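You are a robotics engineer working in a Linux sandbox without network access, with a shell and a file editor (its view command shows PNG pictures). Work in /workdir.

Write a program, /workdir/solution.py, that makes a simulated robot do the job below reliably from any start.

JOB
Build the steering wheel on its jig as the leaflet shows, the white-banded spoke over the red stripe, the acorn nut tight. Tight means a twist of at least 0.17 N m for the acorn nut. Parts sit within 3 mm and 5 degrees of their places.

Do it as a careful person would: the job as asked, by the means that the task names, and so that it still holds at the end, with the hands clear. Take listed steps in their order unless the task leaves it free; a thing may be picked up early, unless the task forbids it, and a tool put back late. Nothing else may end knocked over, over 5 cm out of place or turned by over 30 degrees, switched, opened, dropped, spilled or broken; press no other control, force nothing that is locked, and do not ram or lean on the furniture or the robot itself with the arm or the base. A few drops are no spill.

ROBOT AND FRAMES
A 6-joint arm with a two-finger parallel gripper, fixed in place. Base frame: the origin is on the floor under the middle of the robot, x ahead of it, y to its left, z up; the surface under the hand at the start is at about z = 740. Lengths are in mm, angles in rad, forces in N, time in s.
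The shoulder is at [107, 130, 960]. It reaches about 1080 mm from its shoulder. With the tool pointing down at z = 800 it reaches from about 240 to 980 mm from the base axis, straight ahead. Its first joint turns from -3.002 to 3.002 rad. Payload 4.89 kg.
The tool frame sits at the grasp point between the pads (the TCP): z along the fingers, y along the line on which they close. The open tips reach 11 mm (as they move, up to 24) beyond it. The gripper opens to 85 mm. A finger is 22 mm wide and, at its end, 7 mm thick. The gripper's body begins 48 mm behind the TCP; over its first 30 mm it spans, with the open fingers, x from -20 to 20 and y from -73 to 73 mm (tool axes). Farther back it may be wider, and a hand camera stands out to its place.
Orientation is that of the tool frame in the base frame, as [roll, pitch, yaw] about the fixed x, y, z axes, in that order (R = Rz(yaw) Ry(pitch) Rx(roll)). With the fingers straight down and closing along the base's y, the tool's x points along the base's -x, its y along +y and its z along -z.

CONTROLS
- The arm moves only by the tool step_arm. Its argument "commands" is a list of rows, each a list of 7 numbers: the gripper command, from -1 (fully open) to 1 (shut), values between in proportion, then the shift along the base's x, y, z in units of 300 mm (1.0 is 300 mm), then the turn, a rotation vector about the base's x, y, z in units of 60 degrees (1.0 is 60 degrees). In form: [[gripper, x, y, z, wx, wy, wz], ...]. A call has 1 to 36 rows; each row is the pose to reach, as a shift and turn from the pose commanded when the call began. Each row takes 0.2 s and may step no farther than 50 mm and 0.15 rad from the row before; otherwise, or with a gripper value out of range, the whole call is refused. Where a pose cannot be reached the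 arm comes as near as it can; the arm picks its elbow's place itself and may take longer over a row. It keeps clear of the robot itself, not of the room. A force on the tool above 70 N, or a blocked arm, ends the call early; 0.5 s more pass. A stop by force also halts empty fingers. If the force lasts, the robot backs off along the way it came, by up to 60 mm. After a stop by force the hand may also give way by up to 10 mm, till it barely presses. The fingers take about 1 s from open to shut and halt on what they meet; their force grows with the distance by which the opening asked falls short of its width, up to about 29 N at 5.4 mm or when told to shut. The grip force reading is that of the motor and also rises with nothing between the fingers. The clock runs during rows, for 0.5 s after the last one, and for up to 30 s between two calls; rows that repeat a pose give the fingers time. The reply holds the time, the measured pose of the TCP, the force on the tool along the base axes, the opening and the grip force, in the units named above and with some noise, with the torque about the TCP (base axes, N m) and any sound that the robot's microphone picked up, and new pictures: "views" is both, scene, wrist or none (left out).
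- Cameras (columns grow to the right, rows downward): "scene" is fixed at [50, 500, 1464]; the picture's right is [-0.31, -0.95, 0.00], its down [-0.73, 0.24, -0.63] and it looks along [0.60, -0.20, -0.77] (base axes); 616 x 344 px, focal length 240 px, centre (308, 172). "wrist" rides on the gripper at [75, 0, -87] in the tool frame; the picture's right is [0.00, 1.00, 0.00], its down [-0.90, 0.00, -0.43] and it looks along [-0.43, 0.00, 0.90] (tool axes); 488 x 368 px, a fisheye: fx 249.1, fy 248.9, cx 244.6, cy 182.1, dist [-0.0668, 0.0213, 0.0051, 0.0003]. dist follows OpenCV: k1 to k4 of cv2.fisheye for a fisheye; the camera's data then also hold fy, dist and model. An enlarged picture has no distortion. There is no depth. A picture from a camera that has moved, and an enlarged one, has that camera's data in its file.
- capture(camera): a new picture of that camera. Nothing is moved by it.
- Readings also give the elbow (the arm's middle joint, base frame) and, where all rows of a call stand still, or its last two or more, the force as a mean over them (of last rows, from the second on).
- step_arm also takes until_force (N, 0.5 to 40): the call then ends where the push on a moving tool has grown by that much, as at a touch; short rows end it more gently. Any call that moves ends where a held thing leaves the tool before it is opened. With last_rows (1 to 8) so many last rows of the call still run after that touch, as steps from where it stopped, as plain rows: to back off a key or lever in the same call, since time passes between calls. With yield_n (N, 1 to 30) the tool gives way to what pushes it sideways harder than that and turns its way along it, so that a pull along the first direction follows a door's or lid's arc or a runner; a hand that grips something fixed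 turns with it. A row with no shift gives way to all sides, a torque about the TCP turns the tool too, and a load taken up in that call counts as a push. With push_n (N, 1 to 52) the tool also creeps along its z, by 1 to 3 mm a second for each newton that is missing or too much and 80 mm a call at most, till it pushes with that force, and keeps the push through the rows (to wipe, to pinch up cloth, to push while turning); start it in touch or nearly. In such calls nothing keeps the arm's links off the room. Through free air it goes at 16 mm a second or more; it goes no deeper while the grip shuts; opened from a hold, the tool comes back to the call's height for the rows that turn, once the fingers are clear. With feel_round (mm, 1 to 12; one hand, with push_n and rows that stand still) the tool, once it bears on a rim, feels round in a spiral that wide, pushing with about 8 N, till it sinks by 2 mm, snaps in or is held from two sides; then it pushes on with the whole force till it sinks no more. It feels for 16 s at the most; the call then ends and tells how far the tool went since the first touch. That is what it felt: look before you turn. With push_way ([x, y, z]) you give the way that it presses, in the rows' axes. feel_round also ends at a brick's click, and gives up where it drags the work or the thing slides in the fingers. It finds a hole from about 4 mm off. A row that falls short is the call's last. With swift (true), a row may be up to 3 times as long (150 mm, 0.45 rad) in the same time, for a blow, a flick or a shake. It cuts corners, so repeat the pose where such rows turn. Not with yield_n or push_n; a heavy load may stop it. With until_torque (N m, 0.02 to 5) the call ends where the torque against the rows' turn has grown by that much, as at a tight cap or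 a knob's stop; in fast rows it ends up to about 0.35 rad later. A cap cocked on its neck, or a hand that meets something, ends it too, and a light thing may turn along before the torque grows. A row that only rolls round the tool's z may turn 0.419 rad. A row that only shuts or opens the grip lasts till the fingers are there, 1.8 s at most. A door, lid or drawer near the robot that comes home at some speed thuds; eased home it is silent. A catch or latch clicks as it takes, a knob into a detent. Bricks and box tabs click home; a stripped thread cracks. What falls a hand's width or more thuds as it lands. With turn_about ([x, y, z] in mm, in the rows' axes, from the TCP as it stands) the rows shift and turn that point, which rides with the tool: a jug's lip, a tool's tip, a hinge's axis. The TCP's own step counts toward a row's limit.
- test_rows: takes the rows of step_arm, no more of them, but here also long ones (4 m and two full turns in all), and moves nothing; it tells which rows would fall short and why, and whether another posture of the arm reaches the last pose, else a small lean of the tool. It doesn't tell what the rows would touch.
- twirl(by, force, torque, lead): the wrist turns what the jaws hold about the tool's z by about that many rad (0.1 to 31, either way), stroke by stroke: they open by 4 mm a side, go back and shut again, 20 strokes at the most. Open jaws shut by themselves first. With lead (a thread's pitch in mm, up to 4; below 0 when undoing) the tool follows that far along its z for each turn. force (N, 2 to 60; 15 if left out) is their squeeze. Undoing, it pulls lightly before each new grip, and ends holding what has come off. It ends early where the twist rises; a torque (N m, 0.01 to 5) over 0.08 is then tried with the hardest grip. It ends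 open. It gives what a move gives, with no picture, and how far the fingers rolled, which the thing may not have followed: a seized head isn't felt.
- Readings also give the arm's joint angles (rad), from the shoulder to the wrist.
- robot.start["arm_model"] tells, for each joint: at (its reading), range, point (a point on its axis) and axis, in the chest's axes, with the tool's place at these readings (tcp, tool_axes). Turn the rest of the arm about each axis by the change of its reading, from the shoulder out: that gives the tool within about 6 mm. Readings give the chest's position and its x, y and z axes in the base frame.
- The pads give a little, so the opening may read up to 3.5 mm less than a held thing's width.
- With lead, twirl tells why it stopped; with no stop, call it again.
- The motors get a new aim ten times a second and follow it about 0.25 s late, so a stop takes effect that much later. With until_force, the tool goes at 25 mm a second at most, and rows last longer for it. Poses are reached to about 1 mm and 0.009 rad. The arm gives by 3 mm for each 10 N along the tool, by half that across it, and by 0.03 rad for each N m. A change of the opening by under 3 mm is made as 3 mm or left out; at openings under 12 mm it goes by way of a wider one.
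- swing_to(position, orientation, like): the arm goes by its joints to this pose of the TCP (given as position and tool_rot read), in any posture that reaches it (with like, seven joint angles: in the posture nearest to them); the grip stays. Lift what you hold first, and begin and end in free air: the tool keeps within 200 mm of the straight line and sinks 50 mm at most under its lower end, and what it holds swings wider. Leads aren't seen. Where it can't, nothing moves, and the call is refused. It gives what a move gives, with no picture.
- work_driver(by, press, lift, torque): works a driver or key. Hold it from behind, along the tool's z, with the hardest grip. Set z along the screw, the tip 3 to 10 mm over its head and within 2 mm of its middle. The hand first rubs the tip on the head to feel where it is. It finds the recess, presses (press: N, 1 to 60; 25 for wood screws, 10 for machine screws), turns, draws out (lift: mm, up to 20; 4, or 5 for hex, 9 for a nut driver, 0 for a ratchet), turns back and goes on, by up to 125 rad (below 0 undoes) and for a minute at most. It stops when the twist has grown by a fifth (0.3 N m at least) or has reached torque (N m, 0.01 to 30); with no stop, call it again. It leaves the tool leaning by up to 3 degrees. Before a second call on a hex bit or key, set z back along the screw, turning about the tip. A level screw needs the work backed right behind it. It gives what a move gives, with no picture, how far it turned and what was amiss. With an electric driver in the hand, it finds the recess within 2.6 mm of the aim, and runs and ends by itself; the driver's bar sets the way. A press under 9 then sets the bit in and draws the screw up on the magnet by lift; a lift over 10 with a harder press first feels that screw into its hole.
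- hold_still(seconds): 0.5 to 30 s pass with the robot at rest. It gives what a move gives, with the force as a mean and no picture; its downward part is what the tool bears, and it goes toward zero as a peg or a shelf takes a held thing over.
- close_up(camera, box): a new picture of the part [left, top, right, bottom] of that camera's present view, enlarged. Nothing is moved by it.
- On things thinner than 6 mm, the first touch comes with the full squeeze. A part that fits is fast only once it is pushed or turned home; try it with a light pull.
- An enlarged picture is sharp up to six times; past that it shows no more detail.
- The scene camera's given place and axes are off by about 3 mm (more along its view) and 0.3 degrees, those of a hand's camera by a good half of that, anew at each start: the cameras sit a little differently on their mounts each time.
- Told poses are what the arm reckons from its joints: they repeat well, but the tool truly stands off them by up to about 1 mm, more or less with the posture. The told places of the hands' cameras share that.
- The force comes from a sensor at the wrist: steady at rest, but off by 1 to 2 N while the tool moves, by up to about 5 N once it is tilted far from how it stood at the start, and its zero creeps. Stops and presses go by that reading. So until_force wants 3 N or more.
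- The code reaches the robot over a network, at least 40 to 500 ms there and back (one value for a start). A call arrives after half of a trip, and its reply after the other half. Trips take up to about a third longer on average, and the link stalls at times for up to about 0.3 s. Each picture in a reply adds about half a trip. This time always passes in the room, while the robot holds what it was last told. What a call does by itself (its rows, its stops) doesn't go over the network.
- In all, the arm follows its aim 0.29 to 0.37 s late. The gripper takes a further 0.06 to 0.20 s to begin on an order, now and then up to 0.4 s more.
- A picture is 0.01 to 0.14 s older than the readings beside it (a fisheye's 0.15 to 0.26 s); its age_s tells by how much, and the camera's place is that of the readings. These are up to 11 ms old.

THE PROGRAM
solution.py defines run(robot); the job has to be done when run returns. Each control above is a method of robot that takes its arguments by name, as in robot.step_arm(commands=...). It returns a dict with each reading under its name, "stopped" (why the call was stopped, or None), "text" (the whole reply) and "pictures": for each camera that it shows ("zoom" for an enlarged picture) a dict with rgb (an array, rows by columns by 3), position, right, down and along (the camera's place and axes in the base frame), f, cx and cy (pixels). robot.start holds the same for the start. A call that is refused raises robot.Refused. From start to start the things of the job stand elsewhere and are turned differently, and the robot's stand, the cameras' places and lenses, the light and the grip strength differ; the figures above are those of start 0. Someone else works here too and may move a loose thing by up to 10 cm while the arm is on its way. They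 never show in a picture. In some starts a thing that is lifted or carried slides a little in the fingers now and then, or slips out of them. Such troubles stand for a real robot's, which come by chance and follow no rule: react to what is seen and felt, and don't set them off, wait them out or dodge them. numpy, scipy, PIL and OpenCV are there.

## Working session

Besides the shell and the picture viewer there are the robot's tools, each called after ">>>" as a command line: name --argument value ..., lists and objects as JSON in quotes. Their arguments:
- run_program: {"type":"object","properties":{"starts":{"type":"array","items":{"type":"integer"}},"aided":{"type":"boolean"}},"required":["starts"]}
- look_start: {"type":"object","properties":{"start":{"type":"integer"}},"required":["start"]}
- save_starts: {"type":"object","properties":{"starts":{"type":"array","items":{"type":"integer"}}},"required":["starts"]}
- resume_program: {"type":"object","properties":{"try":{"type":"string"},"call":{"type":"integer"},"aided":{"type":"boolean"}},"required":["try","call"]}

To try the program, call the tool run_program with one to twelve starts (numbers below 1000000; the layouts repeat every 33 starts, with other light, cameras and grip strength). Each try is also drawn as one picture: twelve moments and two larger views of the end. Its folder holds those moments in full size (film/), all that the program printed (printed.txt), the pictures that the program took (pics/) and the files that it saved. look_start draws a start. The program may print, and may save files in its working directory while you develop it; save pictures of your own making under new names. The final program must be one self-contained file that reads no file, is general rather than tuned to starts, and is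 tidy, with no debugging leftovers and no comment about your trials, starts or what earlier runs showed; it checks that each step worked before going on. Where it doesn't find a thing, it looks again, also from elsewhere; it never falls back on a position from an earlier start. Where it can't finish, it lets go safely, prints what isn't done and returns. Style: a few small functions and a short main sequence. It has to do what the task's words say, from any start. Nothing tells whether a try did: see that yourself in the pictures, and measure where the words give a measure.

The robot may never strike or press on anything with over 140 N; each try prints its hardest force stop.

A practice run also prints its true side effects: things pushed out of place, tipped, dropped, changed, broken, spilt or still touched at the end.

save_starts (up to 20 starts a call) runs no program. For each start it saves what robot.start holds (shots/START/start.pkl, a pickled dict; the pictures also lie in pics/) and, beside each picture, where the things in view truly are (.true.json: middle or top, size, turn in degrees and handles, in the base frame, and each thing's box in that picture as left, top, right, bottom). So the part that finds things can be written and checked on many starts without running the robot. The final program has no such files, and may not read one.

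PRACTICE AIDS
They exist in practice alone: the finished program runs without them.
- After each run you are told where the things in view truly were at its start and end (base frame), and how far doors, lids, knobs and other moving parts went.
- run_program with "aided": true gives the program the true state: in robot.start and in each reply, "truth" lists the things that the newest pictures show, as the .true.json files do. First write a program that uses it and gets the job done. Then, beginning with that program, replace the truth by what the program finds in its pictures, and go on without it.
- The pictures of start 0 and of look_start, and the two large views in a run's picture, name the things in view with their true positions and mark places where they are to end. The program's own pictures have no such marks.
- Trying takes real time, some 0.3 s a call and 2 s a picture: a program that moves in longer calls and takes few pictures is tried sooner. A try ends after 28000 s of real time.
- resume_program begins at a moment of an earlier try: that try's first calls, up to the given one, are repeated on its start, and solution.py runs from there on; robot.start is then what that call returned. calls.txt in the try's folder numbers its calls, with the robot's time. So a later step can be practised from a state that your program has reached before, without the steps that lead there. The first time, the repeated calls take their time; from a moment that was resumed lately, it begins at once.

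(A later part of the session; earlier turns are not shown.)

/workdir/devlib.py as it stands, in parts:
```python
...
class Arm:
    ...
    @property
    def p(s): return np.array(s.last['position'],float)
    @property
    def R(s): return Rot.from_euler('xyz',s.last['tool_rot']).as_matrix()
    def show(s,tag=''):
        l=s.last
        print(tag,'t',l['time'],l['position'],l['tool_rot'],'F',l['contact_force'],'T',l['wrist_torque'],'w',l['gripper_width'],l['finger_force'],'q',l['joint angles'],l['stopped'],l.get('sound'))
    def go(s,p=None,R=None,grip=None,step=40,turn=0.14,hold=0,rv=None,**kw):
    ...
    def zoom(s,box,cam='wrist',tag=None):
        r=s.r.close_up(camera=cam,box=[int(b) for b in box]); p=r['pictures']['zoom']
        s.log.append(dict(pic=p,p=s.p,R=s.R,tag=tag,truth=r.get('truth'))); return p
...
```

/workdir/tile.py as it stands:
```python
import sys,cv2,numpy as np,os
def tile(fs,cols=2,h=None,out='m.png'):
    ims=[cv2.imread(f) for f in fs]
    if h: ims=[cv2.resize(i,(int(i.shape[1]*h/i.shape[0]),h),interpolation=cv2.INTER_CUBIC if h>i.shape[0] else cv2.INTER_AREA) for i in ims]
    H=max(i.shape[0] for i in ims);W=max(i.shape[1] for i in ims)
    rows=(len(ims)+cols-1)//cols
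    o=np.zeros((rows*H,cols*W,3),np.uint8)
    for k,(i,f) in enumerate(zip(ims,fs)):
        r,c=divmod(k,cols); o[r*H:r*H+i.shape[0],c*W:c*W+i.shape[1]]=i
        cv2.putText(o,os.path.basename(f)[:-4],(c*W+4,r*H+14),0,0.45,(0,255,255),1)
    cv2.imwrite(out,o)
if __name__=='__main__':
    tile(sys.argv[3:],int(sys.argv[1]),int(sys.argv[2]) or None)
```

>>> run_program --starts '[0]'

```text
start 0: the program ran to its end; ended at 205 s after 120 calls; force stops 0; side effects: none; picture: runs/004_start0/film.png
truly, at the start (base frame, mm): king spoke middle [297.0, 492.0, 749.0], turned 135.0 degrees; wheel spoke middle [348.0, 511.0, 749.0], turned 133.0 degrees; wheel spoke middle [411.0, 340.0, 749.0], turned -111.0 degrees; wheel spoke middle [381.0, 699.0, 749.0], turned 43.0 degrees; wheel spoke middle [533.0, 563.0, 749.0], turned 140.0 degrees; wheel spoke middle [231.0, 427.0, 749.0], turned 155.0 degrees; rim felloe middle [601.0, 76.0, 749.0], turned 13.0 degrees; rim felloe middle [822.0, -156.0, 749.0], turned 44.0 degrees; rim felloe middle [717.0, -36.0, 749.0], turned -14.0 degrees; rim felloe middle [942.0, 142.0, 749.0], turned 159.0 degrees; rim felloe middle [745.0, 122.0, 749.0], turned 32.0 degrees; rim felloe middle [882.0, 1.0, 749.0], turned -123.0 degrees; hub plate middle [787.0, 292.0, 748.0], turned 15.0 degrees; acorn nut middle [1038.0, 86.0, 753.0], turned -149.0 degrees
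truly, at the end (base frame, mm): king spoke middle [297.0, 492.0, 749.0], turned 135.0 degrees; wheel spoke middle [348.0, 511.0, 749.0], turned 133.0 degrees; wheel spoke middle [411.0, 340.0, 749.0], turned -111.0 degrees; wheel spoke middle [381.0, 699.0, 749.0], turned 43.0 degrees; wheel spoke middle [533.0, 563.0, 749.0], turned 140.0 degrees; wheel spoke middle [231.0, 427.0, 749.0], turned 155.0 degrees; rim felloe middle [601.0, 76.0, 749.0], turned 13.0 degrees; rim felloe middle [822.0, -156.0, 749.0], turned 44.0 degrees; rim felloe middle [717.0, -36.0, 749.0], turned -14.0 degrees; rim felloe middle [942.0, 142.0, 749.0], turned 159.0 degrees; rim felloe middle [745.0, 122.0, 749.0], turned 32.0 degrees; rim felloe middle [882.0, 1.0, 749.0], turned -123.0 degrees; hub plate middle [787.0, 292.0, 748.0], turned 15.0 degrees
nded pose now lies on the row's line, as far along as the tool got
table [859.9, 179.9, 764.1] [-0.16, 0.4, 0.4] 2.4 stopped in row 10: the force on the tool changed by as much as was asked; the commanded pose now lies on the row's line, as far along as the tool got
plate [562.7, 229.0, 776.1] [0.03, 0.75, 0.53] 2.4 stopped in row 14: the force on the tool changed by as much as was asked; the commanded pose now lies on the row's line, as far along as the tool got
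rim [553.0, 187.7, 793.1] [0.29, 0.08, 0.19] 2.4 stopped in row 4: the force on the tool changed by as much as was asked; the commanded pose now lies on the row's line, as far along as the tool got
notch [500.1, 217.3, 787.3] [-0.09, 0.36, 0.3] 2.4 stopped in row 13: the force on the tool changed by as much as was asked; the commanded pose now lies on the row's line, as far along as the tool got
dowel [528.6, 197.9, 804.9] [-0.03, 0.16, 0.62] 2.4 stopped in row 7: the force on the tool changed by as much as was asked; the commanded pose now lies on the row's line, as far along as the tool got
wedge [572.7, 263.2, 801.6] [-0.11, 0.22, 0.82] 2.4 stopped in row 3: the force on the tool changed by as much as was asked; the commanded pose now lies on the row's line, as far along as the tool got
stud [581.9, 298.3, 828.3] [0.1, 0.35, 0.36] 2.4 stopped in row 16: the force on the tool changed by as much as was asked; the commanded pose now lies on the row's line, as far along as the tool got
disc [821.4, 291.7, 768.4] [0.05, 0.21, 0.67] 2.7 stopped in row 9: the force on the tool changed by as much as was asked; the commanded pose now lies on the row's line, as far along as the tool got
 t 167.3 [526.7, 244.3, 869.2] [3.14, 0.431, -2.354] F [0.4, -0.5, 0.3] T [0.05, 0.08, -0.02] w 85.2 0.0 q [0.096, 0.211, 0.0, 2.313, 2.864, 1.3, -0.646] None None
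 t 174.9 [491.4, 207.2, 830.4] [-3.142, 0.44, -2.363] F [0.1, -0.4, -0.2] T [0.05, 0.0, -0.04] w 85.2 0.0 q [0.003, 0.236, 0.0, 2.473, 3.032, 1.269, -0.726] None None
 t 183.7 [787.0, 238.7, 828.9] [3.138, 0.438, -1.576] F [0.5, -0.6, -0.7] T [0.13, 0.04, 0.0] w 85.2 0.1 q [0.002, 0.78, 0.0, 1.367, 2.147, 1.133, -1.566] None None
 t 193.1 [985.5, 85.8, 830.2] [-3.138, 0.436, -3.136] F [-0.7, 0.3, 1.0] T [-0.1, 0.01, -0.07] w 85.2 0.1 q [-0.058, 1.054, 0.0, 0.944, 2.435, 1.548, -0.058] None None
 t 202.1 [689.6, -28.7, 829.2] [3.138, 0.431, 2.899] F [-0.8, 0.6, 1.0] T [-0.11, -0.01, -0.07] w 85.2 0.1 q [-0.265, 0.501, 0.0, 2.049, 2.983, 1.559, -0.021] None None
```

```bash
cd /workdir; d=$(ls -d runs/* | tail -1); cut -c1-170 $d/printed.txt; python3 tile.py 3 620 $d/pics/*zoom.png
```

```text
table [859.9, 179.7, 750.6] [0.18, 0.15, 0.62] 85.2 stopped in row 5: the force on the tool changed by as much as was asked; the commanded pose now lies on the row's line
table [859.8, 180.8, 761.5] [0.23, 0.24, 0.48] 47.3 stopped in row 16: the force on the tool changed by as much as was asked; the commanded pose now lies on the row's lin
table [860.0, 179.1, 763.4] [0.19, -0.03, 0.6] 32.5 stopped in row 12: the force on the tool changed by as much as was asked; the commanded pose now lies on the row's lin
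table [860.1, 180.1, 764.3] [0.17, -0.16, 0.32] 19.2 stopped in row 7: the force on the tool changed by as much as was asked; the commanded pose now lies on the row's lin
table [859.9, 179.9, 764.1] [-0.16, 0.4, 0.4] 2.4 stopped in row 10: the force on the tool changed by as much as was asked; the commanded pose now lies on the row's line,
plate [562.7, 229.0, 776.1] [0.03, 0.75, 0.53] 2.4 stopped in row 14: the force on the tool changed by as much as was asked; the commanded pose now lies on the row's line
rim [553.0, 187.7, 793.1] [0.29, 0.08, 0.19] 2.4 stopped in row 4: the force on the tool changed by as much as was asked; the commanded pose now lies on the row's line, a
notch [500.1, 217.3, 787.3] [-0.09, 0.36, 0.3] 2.4 stopped in row 13: the force on the tool changed by as much as was asked; the commanded pose now lies on the row's line
dowel [528.6, 197.9, 804.9] [-0.03, 0.16, 0.62] 2.4 stopped in row 7: the force on the tool changed by as much as was asked; the commanded pose now lies on the row's line
wedge [572.7, 263.2, 801.6] [-0.11, 0.22, 0.82] 2.4 stopped in row 3: the force on the tool changed by as much as was asked; the commanded pose now lies on the row's line
stud [581.9, 298.3, 828.3] [0.1, 0.35, 0.36] 2.4 stopped in row 16: the force on the tool changed by as much as was asked; the commanded pose now lies on the row's line, 
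disc [821.4, 291.7, 768.4] [0.05, 0.21, 0.67] 2.7 stopped in row 9: the force on the tool changed by as much as was asked; the commanded pose now lies on the row's line, 
 t 167.3 [526.7, 244.3, 869.2] [3.14, 0.431, -2.354] F [0.4, -0.5, 0.3] T [0.05, 0.08, -0.02] w 85.2 0.0 q [0.096, 0.211, 0.0, 2.313, 2.864, 1.3, -0.646] None None
 t 174.9 [491.4, 207.2, 830.4] [-3.142, 0.44, -2.363] F [0.1, -0.4, -0.2] T [0.05, 0.0, -0.04] w 85.2 0.0 q [0.003, 0.236, 0.0, 2.473, 3.032, 1.269, -0.726] None None
 t 183.7 [787.0, 238.7, 828.9] [3.138, 0.438, -1.576] F [0.5, -0.6, -0.7] T [0.13, 0.04, 0.0] w 85.2 0.1 q [0.002, 0.78, 0.0, 1.367, 2.147, 1.133, -1.566] None None
 t 193.1 [985.5, 85.8, 830.2] [-3.138, 0.436, -3.136] F [-0.7, 0.3, 1.0] T [-0.1, 0.01, -0.07] w 85.2 0.1 q [-0.058, 1.054, 0.0, 0.944, 2.435, 1.548, -0.058] None None
 t 202.1 [689.6, -28.7, 829.2] [3.138, 0.431, 2.899] F [-0.8, 0.6, 1.0] T [-0.11, -0.01, -0.07] w 85.2 0.1 q [-0.265, 0.501, 0.0, 2.049, 2.983, 1.559, -0.021] None None
```

View /workdir/m.png

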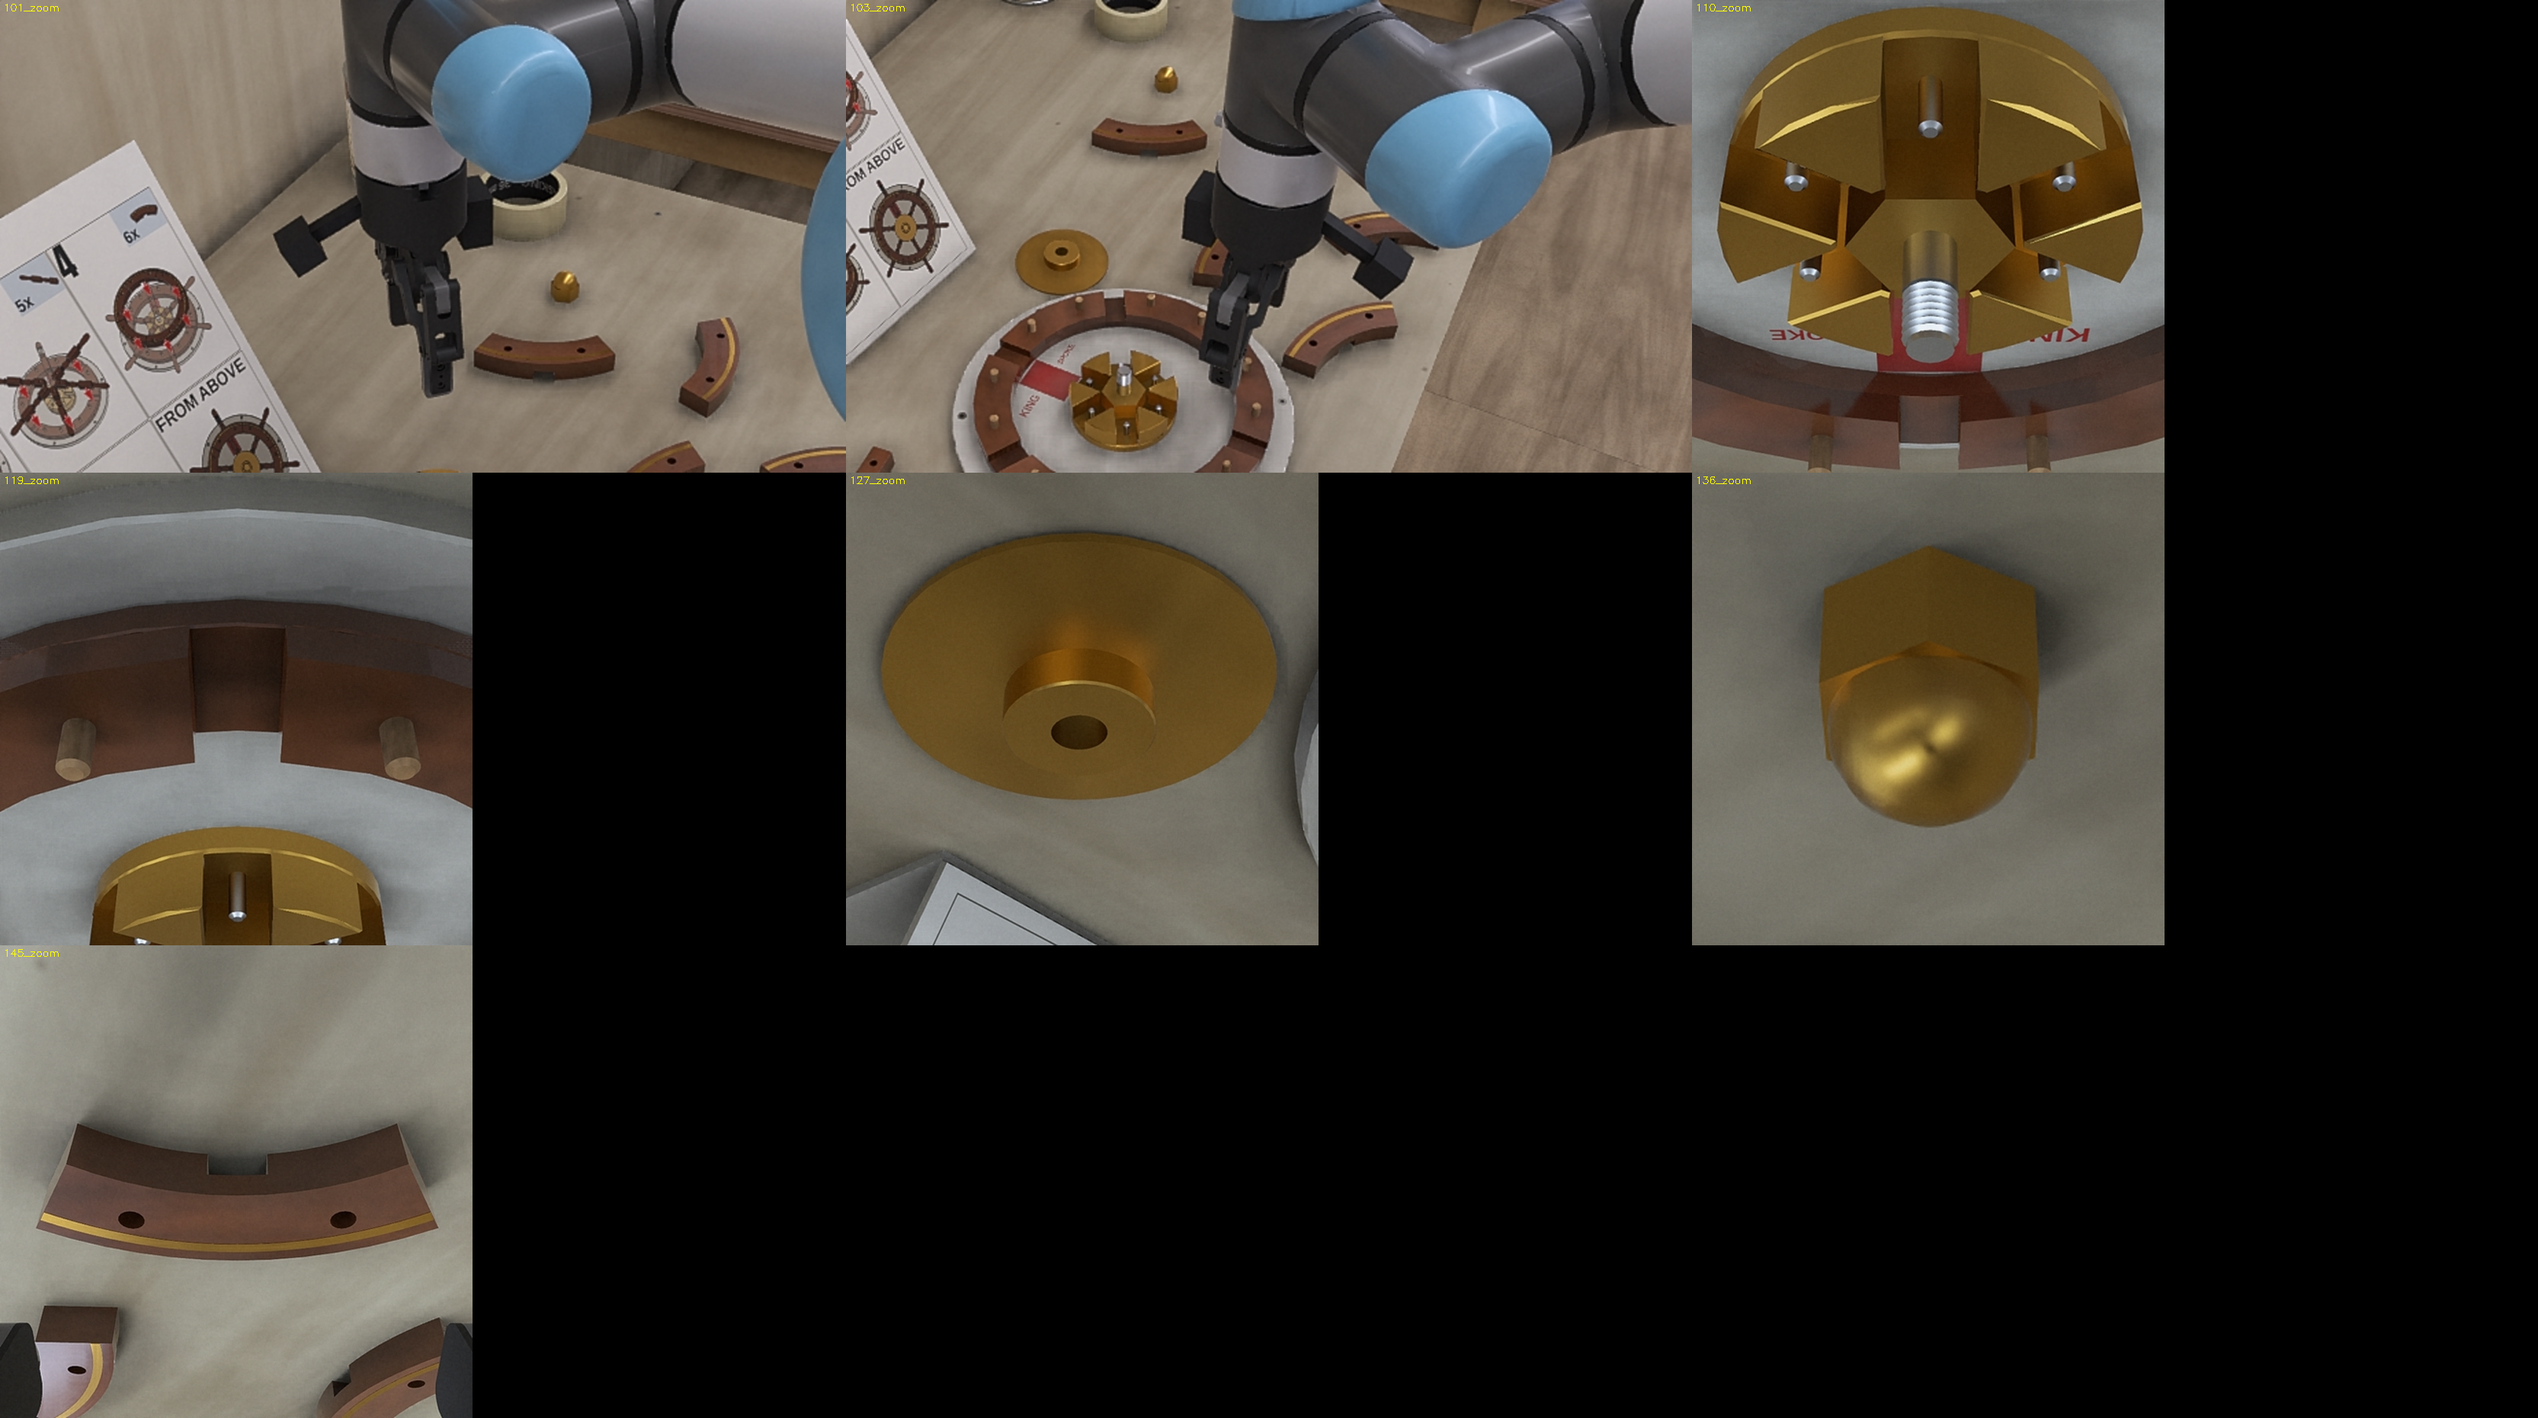

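```bash
cd /workdir
cat > core.py <<'E'
"""Builds the steering wheel on its jig: king spoke, five spokes, six felloes, hub plate, acorn nut."""
import cv2
import numpy as np
from scipy.spatial.transform import Rotation

TABLE = 740.0
FIRST_AXIS = np.array([60.0, 0.0, 960.0])
UPPER_ARM, FOREARM, WRIST_SIDE, WRIST_OUT, TOOL_LENGTH = 425.0, 392.0, 127.0, 100.0, 242.0
ROLL_RANGE = 3.04


class Trouble(Exception):
    """A step did not work."""


# ---------------------------------------------------------------- poses

def pose(x=0.0, y=0.0, z=0.0, yaw=0.0, pitch=0.0, roll=0.0):
    T = np.eye(4)
    T[:3, :3] = Rotation.from_euler('xyz', [roll, pitch, yaw]).as_matrix()
    T[:3, 3] = x, y, z
    return T


def nudge(change):
    T = np.eye(4)
    T[:3, :3] = cv2.Rodrigues(np.array(change[3:6], float))[0]
    T[:3, 3] = change[:3]
    return T


def apply(T, points):
    return np.asarray(points, float) @ T[:3, :3].T + T[:3, 3]


def wrap(angle):
    return (angle + np.pi) % (2 * np.pi) - np.pi


def yaw_of(T):
    return np.arctan2(T[1, 0], T[0, 0])


def at_height(T, z):
    return pose(z=z - T[2, 3]) @ T


def ramp(values, low, high):
    return np.clip((values - low) / (high - low), 0, 1)


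inv = np.linalg.inv
DOWN = pose(roll=np.pi)


def posture(T):
    """The arm's stretch (1 is straight) and its last joint's angle for a tool pose."""
    wrist = T[:3, 3] - TOOL_LENGTH * T[:3, 2] - FIRST_AXIS
    swing = np.arctan2(wrist[1], wrist[0]) - np.arcsin(min(1, WRIST_SIDE / np.hypot(*wrist[:2])))
    side = np.array([-np.sin(swing), np.cos(swing), 0])
    out = np.cross(T[:3, 2], side)
    out /= np.linalg.norm(out)
    stretch = np.linalg.norm(wrist - WRIST_OUT * out - WRIST_SIDE * side) / (UPPER_ARM + FOREARM)
    return stretch, np.arctan2(out @ T[:3, 1], -out @ T[:3, 0])


def reachable(T, spare=0.0):
    stretch, roll = posture(T)
    return stretch < 0.992 and abs(roll) < ROLL_RANGE - spare


def tip_length(opening):
    """How far the finger tips stand beyond the TCP."""
    return np.sqrt(57.0 ** 2 - (opening / 2 - 5.5) ** 2) - 32.7


# ---------------------------------------------------------------- pictures

class View:
    """A picture with the pose of its camera and of the tool."""

    def __init__(self, picture, tool=None, opening=None):
        self.lens = picture
        self.rgb = picture['rgb']
        self.camera = np.eye(4)
        self.camera[:3] = np.column_stack([picture[key] for key in ('right', 'down', 'along', 'position')])
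        self.tool, self.opening = tool, opening
        self.log = np.log(cv2.GaussianBlur(self.rgb.astype(np.float32), (0, 0), 0.7) + 12)

    def pixels(self, points, mount=np.eye(4)):
        x, y, z = np.moveaxis(apply(inv(self.camera @ mount), points), -1, 0)
        lens = self.lens
        if lens.get('model') == 'fisheye':
            radius = np.hypot(x, y) + 1e-9
            angle = np.minimum(np.arctan2(radius, z), 1.5)
            scale = angle * np.polyval([*lens['dist'][::-1], 1], angle ** 2) / radius
        else:
            scale = 1 / np.maximum(z, 1)
        return np.stack([lens['cx'] + lens['f'] * x * scale,
                         lens['cy'] + lens.get('fy', lens['f']) * y * scale], -1)

    def sample(self, pixels):
        pixels = pixels.astype(np.float32)
        return cv2.remap(self.log, pixels[..., 0], pixels[..., 1], cv2.INTER_LINEAR,
                         borderMode=cv2.BORDER_REPLICATE)

    def shows(self, points):
        """Which points are in the picture and not behind the gripper."""
        pixels = self.pixels(points)
        size = np.array(self.rgb.shape[1::-1])
        seen = ((pixels > 3) & (pixels < size - 4)).all(-1)
        if self.tool is None:
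            return seen
        if self.lens.get('model') == 'fisheye':
            seen &= np.linalg.norm(pixels - [self.lens['cx'], self.lens['cy']], axis=-1) < self.lens['f']
        eye = apply(inv(self.tool), self.camera[:3, 3])
        ray = apply(inv(self.tool), points) - eye
        for x in (21, 13, 4, -4, -13):
            part = (x - eye[0]) / np.minimum(ray[..., 0], -1e-3)
            y, z = np.abs(eye[1] + part * ray[..., 1]), eye[2] + part * ray[..., 2]
            gap = np.minimum(self.opening / 2 - 1.5, 10 + 0.8 * (z + 46))
            end = tip_length(self.opening) + 2 if x < 20 else -12
            seen &= ~((part < 1) & (z < end) & ((y > gap) | (z < -44)))
        return seen


def grid(frame, half_x, half_y, step, z):
    x, y = np.meshgrid(np.arange(-half_x, half_x + 1e-6, step), np.arange(-half_y, half_y + 1e-6, step))
    return apply(frame, np.stack([x, y, np.full_like(x, z)], -1))


# ---------------------------------------------------------------- the arm

class Arm:
    def __init__(self, robot):
        self.robot = robot
        self.grip = -1.0
        self.mount = np.eye(4)
        self.read(robot.start)

    def read(self, reply):
        self.reply = reply
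        self.tool = pose(*reply['position'], *reply['tool_rot'][::-1])
        self.opening = reply['gripper_width']
        return reply['stopped']

    def follow(self, poses, **options):
        """Runs through tool poses, one a row; gives the reason if it was stopped."""
        for first in range(0, len(poses), 36):
            rows = []
            for T in poses[first:first + 36]:
                turn = Rotation.from_matrix(T[:3, :3] @ self.tool[:3, :3].T).as_rotvec()
                rows.append([self.grip, *((T - self.tool)[:3, 3] / 300).tolist(), *(turn / np.radians(60)).tolist()])
            if self.read(self.robot.step_arm(commands=rows, **options)):
                return self.reply['stopped']

    def move(self, *goals, step=35.0, rest=1, **options):
        """Goes in straight lines through the goals, rolling the way that the last joint allows."""
        poses = [self.tool]
        for goal in goals:
            poses += line(poses[-1], goal, step)
        return self.follow(poses[1:] + poses[-1:] * rest, **options)

    def fingers(self, opening):
        self.grip = float(np.clip(1 - opening / 42.5, -1, 1))
        return self.follow([self.tool] * 2)

    def view(self, picture):
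        view = View(picture, self.tool, self.opening)
        view.camera = view.camera @ self.mount
        return view

    def look(self):
        return self.view(self.robot.capture(camera='wrist')['pictures']['wrist'])

    def zoom(self, wide, points):
        """An enlarged picture of the points, of which the present wide view tells the place."""
        pixels = wide.pixels(points)
        size = wide.rgb.shape[1::-1]
        box = np.r_[np.clip(pixels.min(0) - 8, 0, np.subtract(size, 40)), np.clip(pixels.max(0) + 8, 40, size)]
        return self.view(self.robot.close_up(camera='wrist', box=[int(v) for v in box])['pictures']['zoom'])


def line(start, goal, step):
    """Poses from start to goal that a row each can take."""
    roll = posture(start)[1], posture(goal)[1]
    bare = [T @ pose(yaw=-angle) for T, angle in zip((start, goal), roll)]
    turn = Rotation.from_matrix(bare[0][:3, :3].T @ bare[1][:3, :3]).as_rotvec()
    spin = np.linalg.norm(turn + [0, 0, roll[1] - roll[0]]) + 0.3 * np.linalg.norm(turn[:2])
    count = int(max(1, np.ceil(np.linalg.norm((goal - start)[:3, 3]) / step), np.ceil(spin / 0.125)))
    poses = []
    for part in np.arange(1, count + 1) / count:
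        T = bare[0] @ nudge([0, 0, 0, *(turn * part)]) @ pose(yaw=roll[0] + (roll[1] - roll[0]) * part)
        T[:3, 3] = start[:3, 3] + (goal - start)[:3, 3] * part
        poses.append(T)
    return poses


# ---------------------------------------------------------------- the jig

def spot_jig(view):
    """The middle of the wooden ring with the brass hub in it, roughly."""
    points = grid(pose(500, 0), 600, 1000, 3, TABLE + 24)
    colour = view.sample(view.pixels(points))
    seen = view.shows(points)
    red = np.clip(colour[..., 0] - colour[..., 1], 0, 0.5) * seen
    yellow = np.clip(colour[..., 1] - colour[..., 2], 0, 0.8) * seen
    radius = np.linalg.norm(grid(pose(), 132, 132, 3, 0), axis=-1)

    def ring(inner, outer):
        band = (radius > inner) & (radius < outer)
        return band / band.sum()

    score = np.minimum(cv2.filter2D(red, -1, ring(100, 128) - ring(55, 88)),
                       cv2.filter2D(yellow, -1, ring(10, 45) - ring(55, 88)))
    best = np.unravel_index(score.argmax(), score.shape)
    return points[best][:2] if score[best] > 0.12 else None


def stripe_way(view, middle):
    angles = np.radians(np.arange(360))
    radii = np.arange(58, 88, 4.0)[:, None]
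    points = np.stack([middle[0] + radii * np.cos(angles), middle[1] + radii * np.sin(angles),
                       np.full((len(radii), 360), TABLE + 12)], -1)
    colour = view.sample(view.pixels(points))
    red = ((colour[..., 0] + colour[..., 2] - 2 * colour[..., 1]) * view.shows(points)).mean(0)
    red = np.convolve(np.tile(red - np.median(red), 3), np.ones(25) / 25, 'same')[360:720]
    return angles[red.argmax()] if red.max() > 0.3 else None


def over(point, height, yaw, ahead=45.0):
    """The tool pose that puts the point in the clear middle of the hand camera's view."""
    T = pose(point[0], point[1], height, yaw) @ pose(x=-ahead) @ DOWN
    while posture(T)[0] > 0.98:
        inward = (FIRST_AXIS - T[:3, 3]) * [1, 1, 0]
        T = pose(*(10 * inward / np.linalg.norm(inward))) @ T
    return T


def facing_robot(point):
    """The tool yaw at which the last joint stands mid-range."""
    way = np.asarray(point[:2]) - FIRST_AXIS[:2]
    return np.arctan2(way[1], way[0]) - np.arcsin(WRIST_SIDE / np.hypot(*way)) + np.pi
E
cat > main_look.py <<'E'
import pickle
def run(robot):
    arm=Arm(robot); log=[]
    def keep(v,tag): log.append((tag,v.lens,v.tool,v.opening)); return v
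    mid=spot_jig(View(robot.start['pictures']['scene']))
    y0=facing_robot(mid)
    print(arm.move(over(mid,1020,y0,10)))
    v=keep(arm.look(),'top'); mid=spot_jig(v); way=stripe_way(v,mid); print(mid,np.degrees(way))
    jig=pose(*mid,TABLE,way)
    for a in (0,2.1,-2.1):
        print(arm.move(over(mid,900,y0+a,45),rest=2),posture(arm.tool),arm.reply['joint angles'])
        v=keep(arm.look(),'jig')
        keep(arm.zoom(v,grid(jig,45,45,45,36).reshape(-1,3)),'hub')
        keep(arm.zoom(v,grid(jig,125,125,125,36).reshape(-1,3)),'all')
    for y in (540,305,70,-165,-400):
        print(arm.move(over(apply(jig,[0,y,0]),1020,way+np.pi/2,75),rest=2),posture(arm.tool),arm.reply['joint angles'])
        keep(arm.look(),'survey')
    pickle.dump((log,jig),open('log.pkl','wb'))
E
cat core.py main_look.py > solution.py
```

```text
(no output)
```

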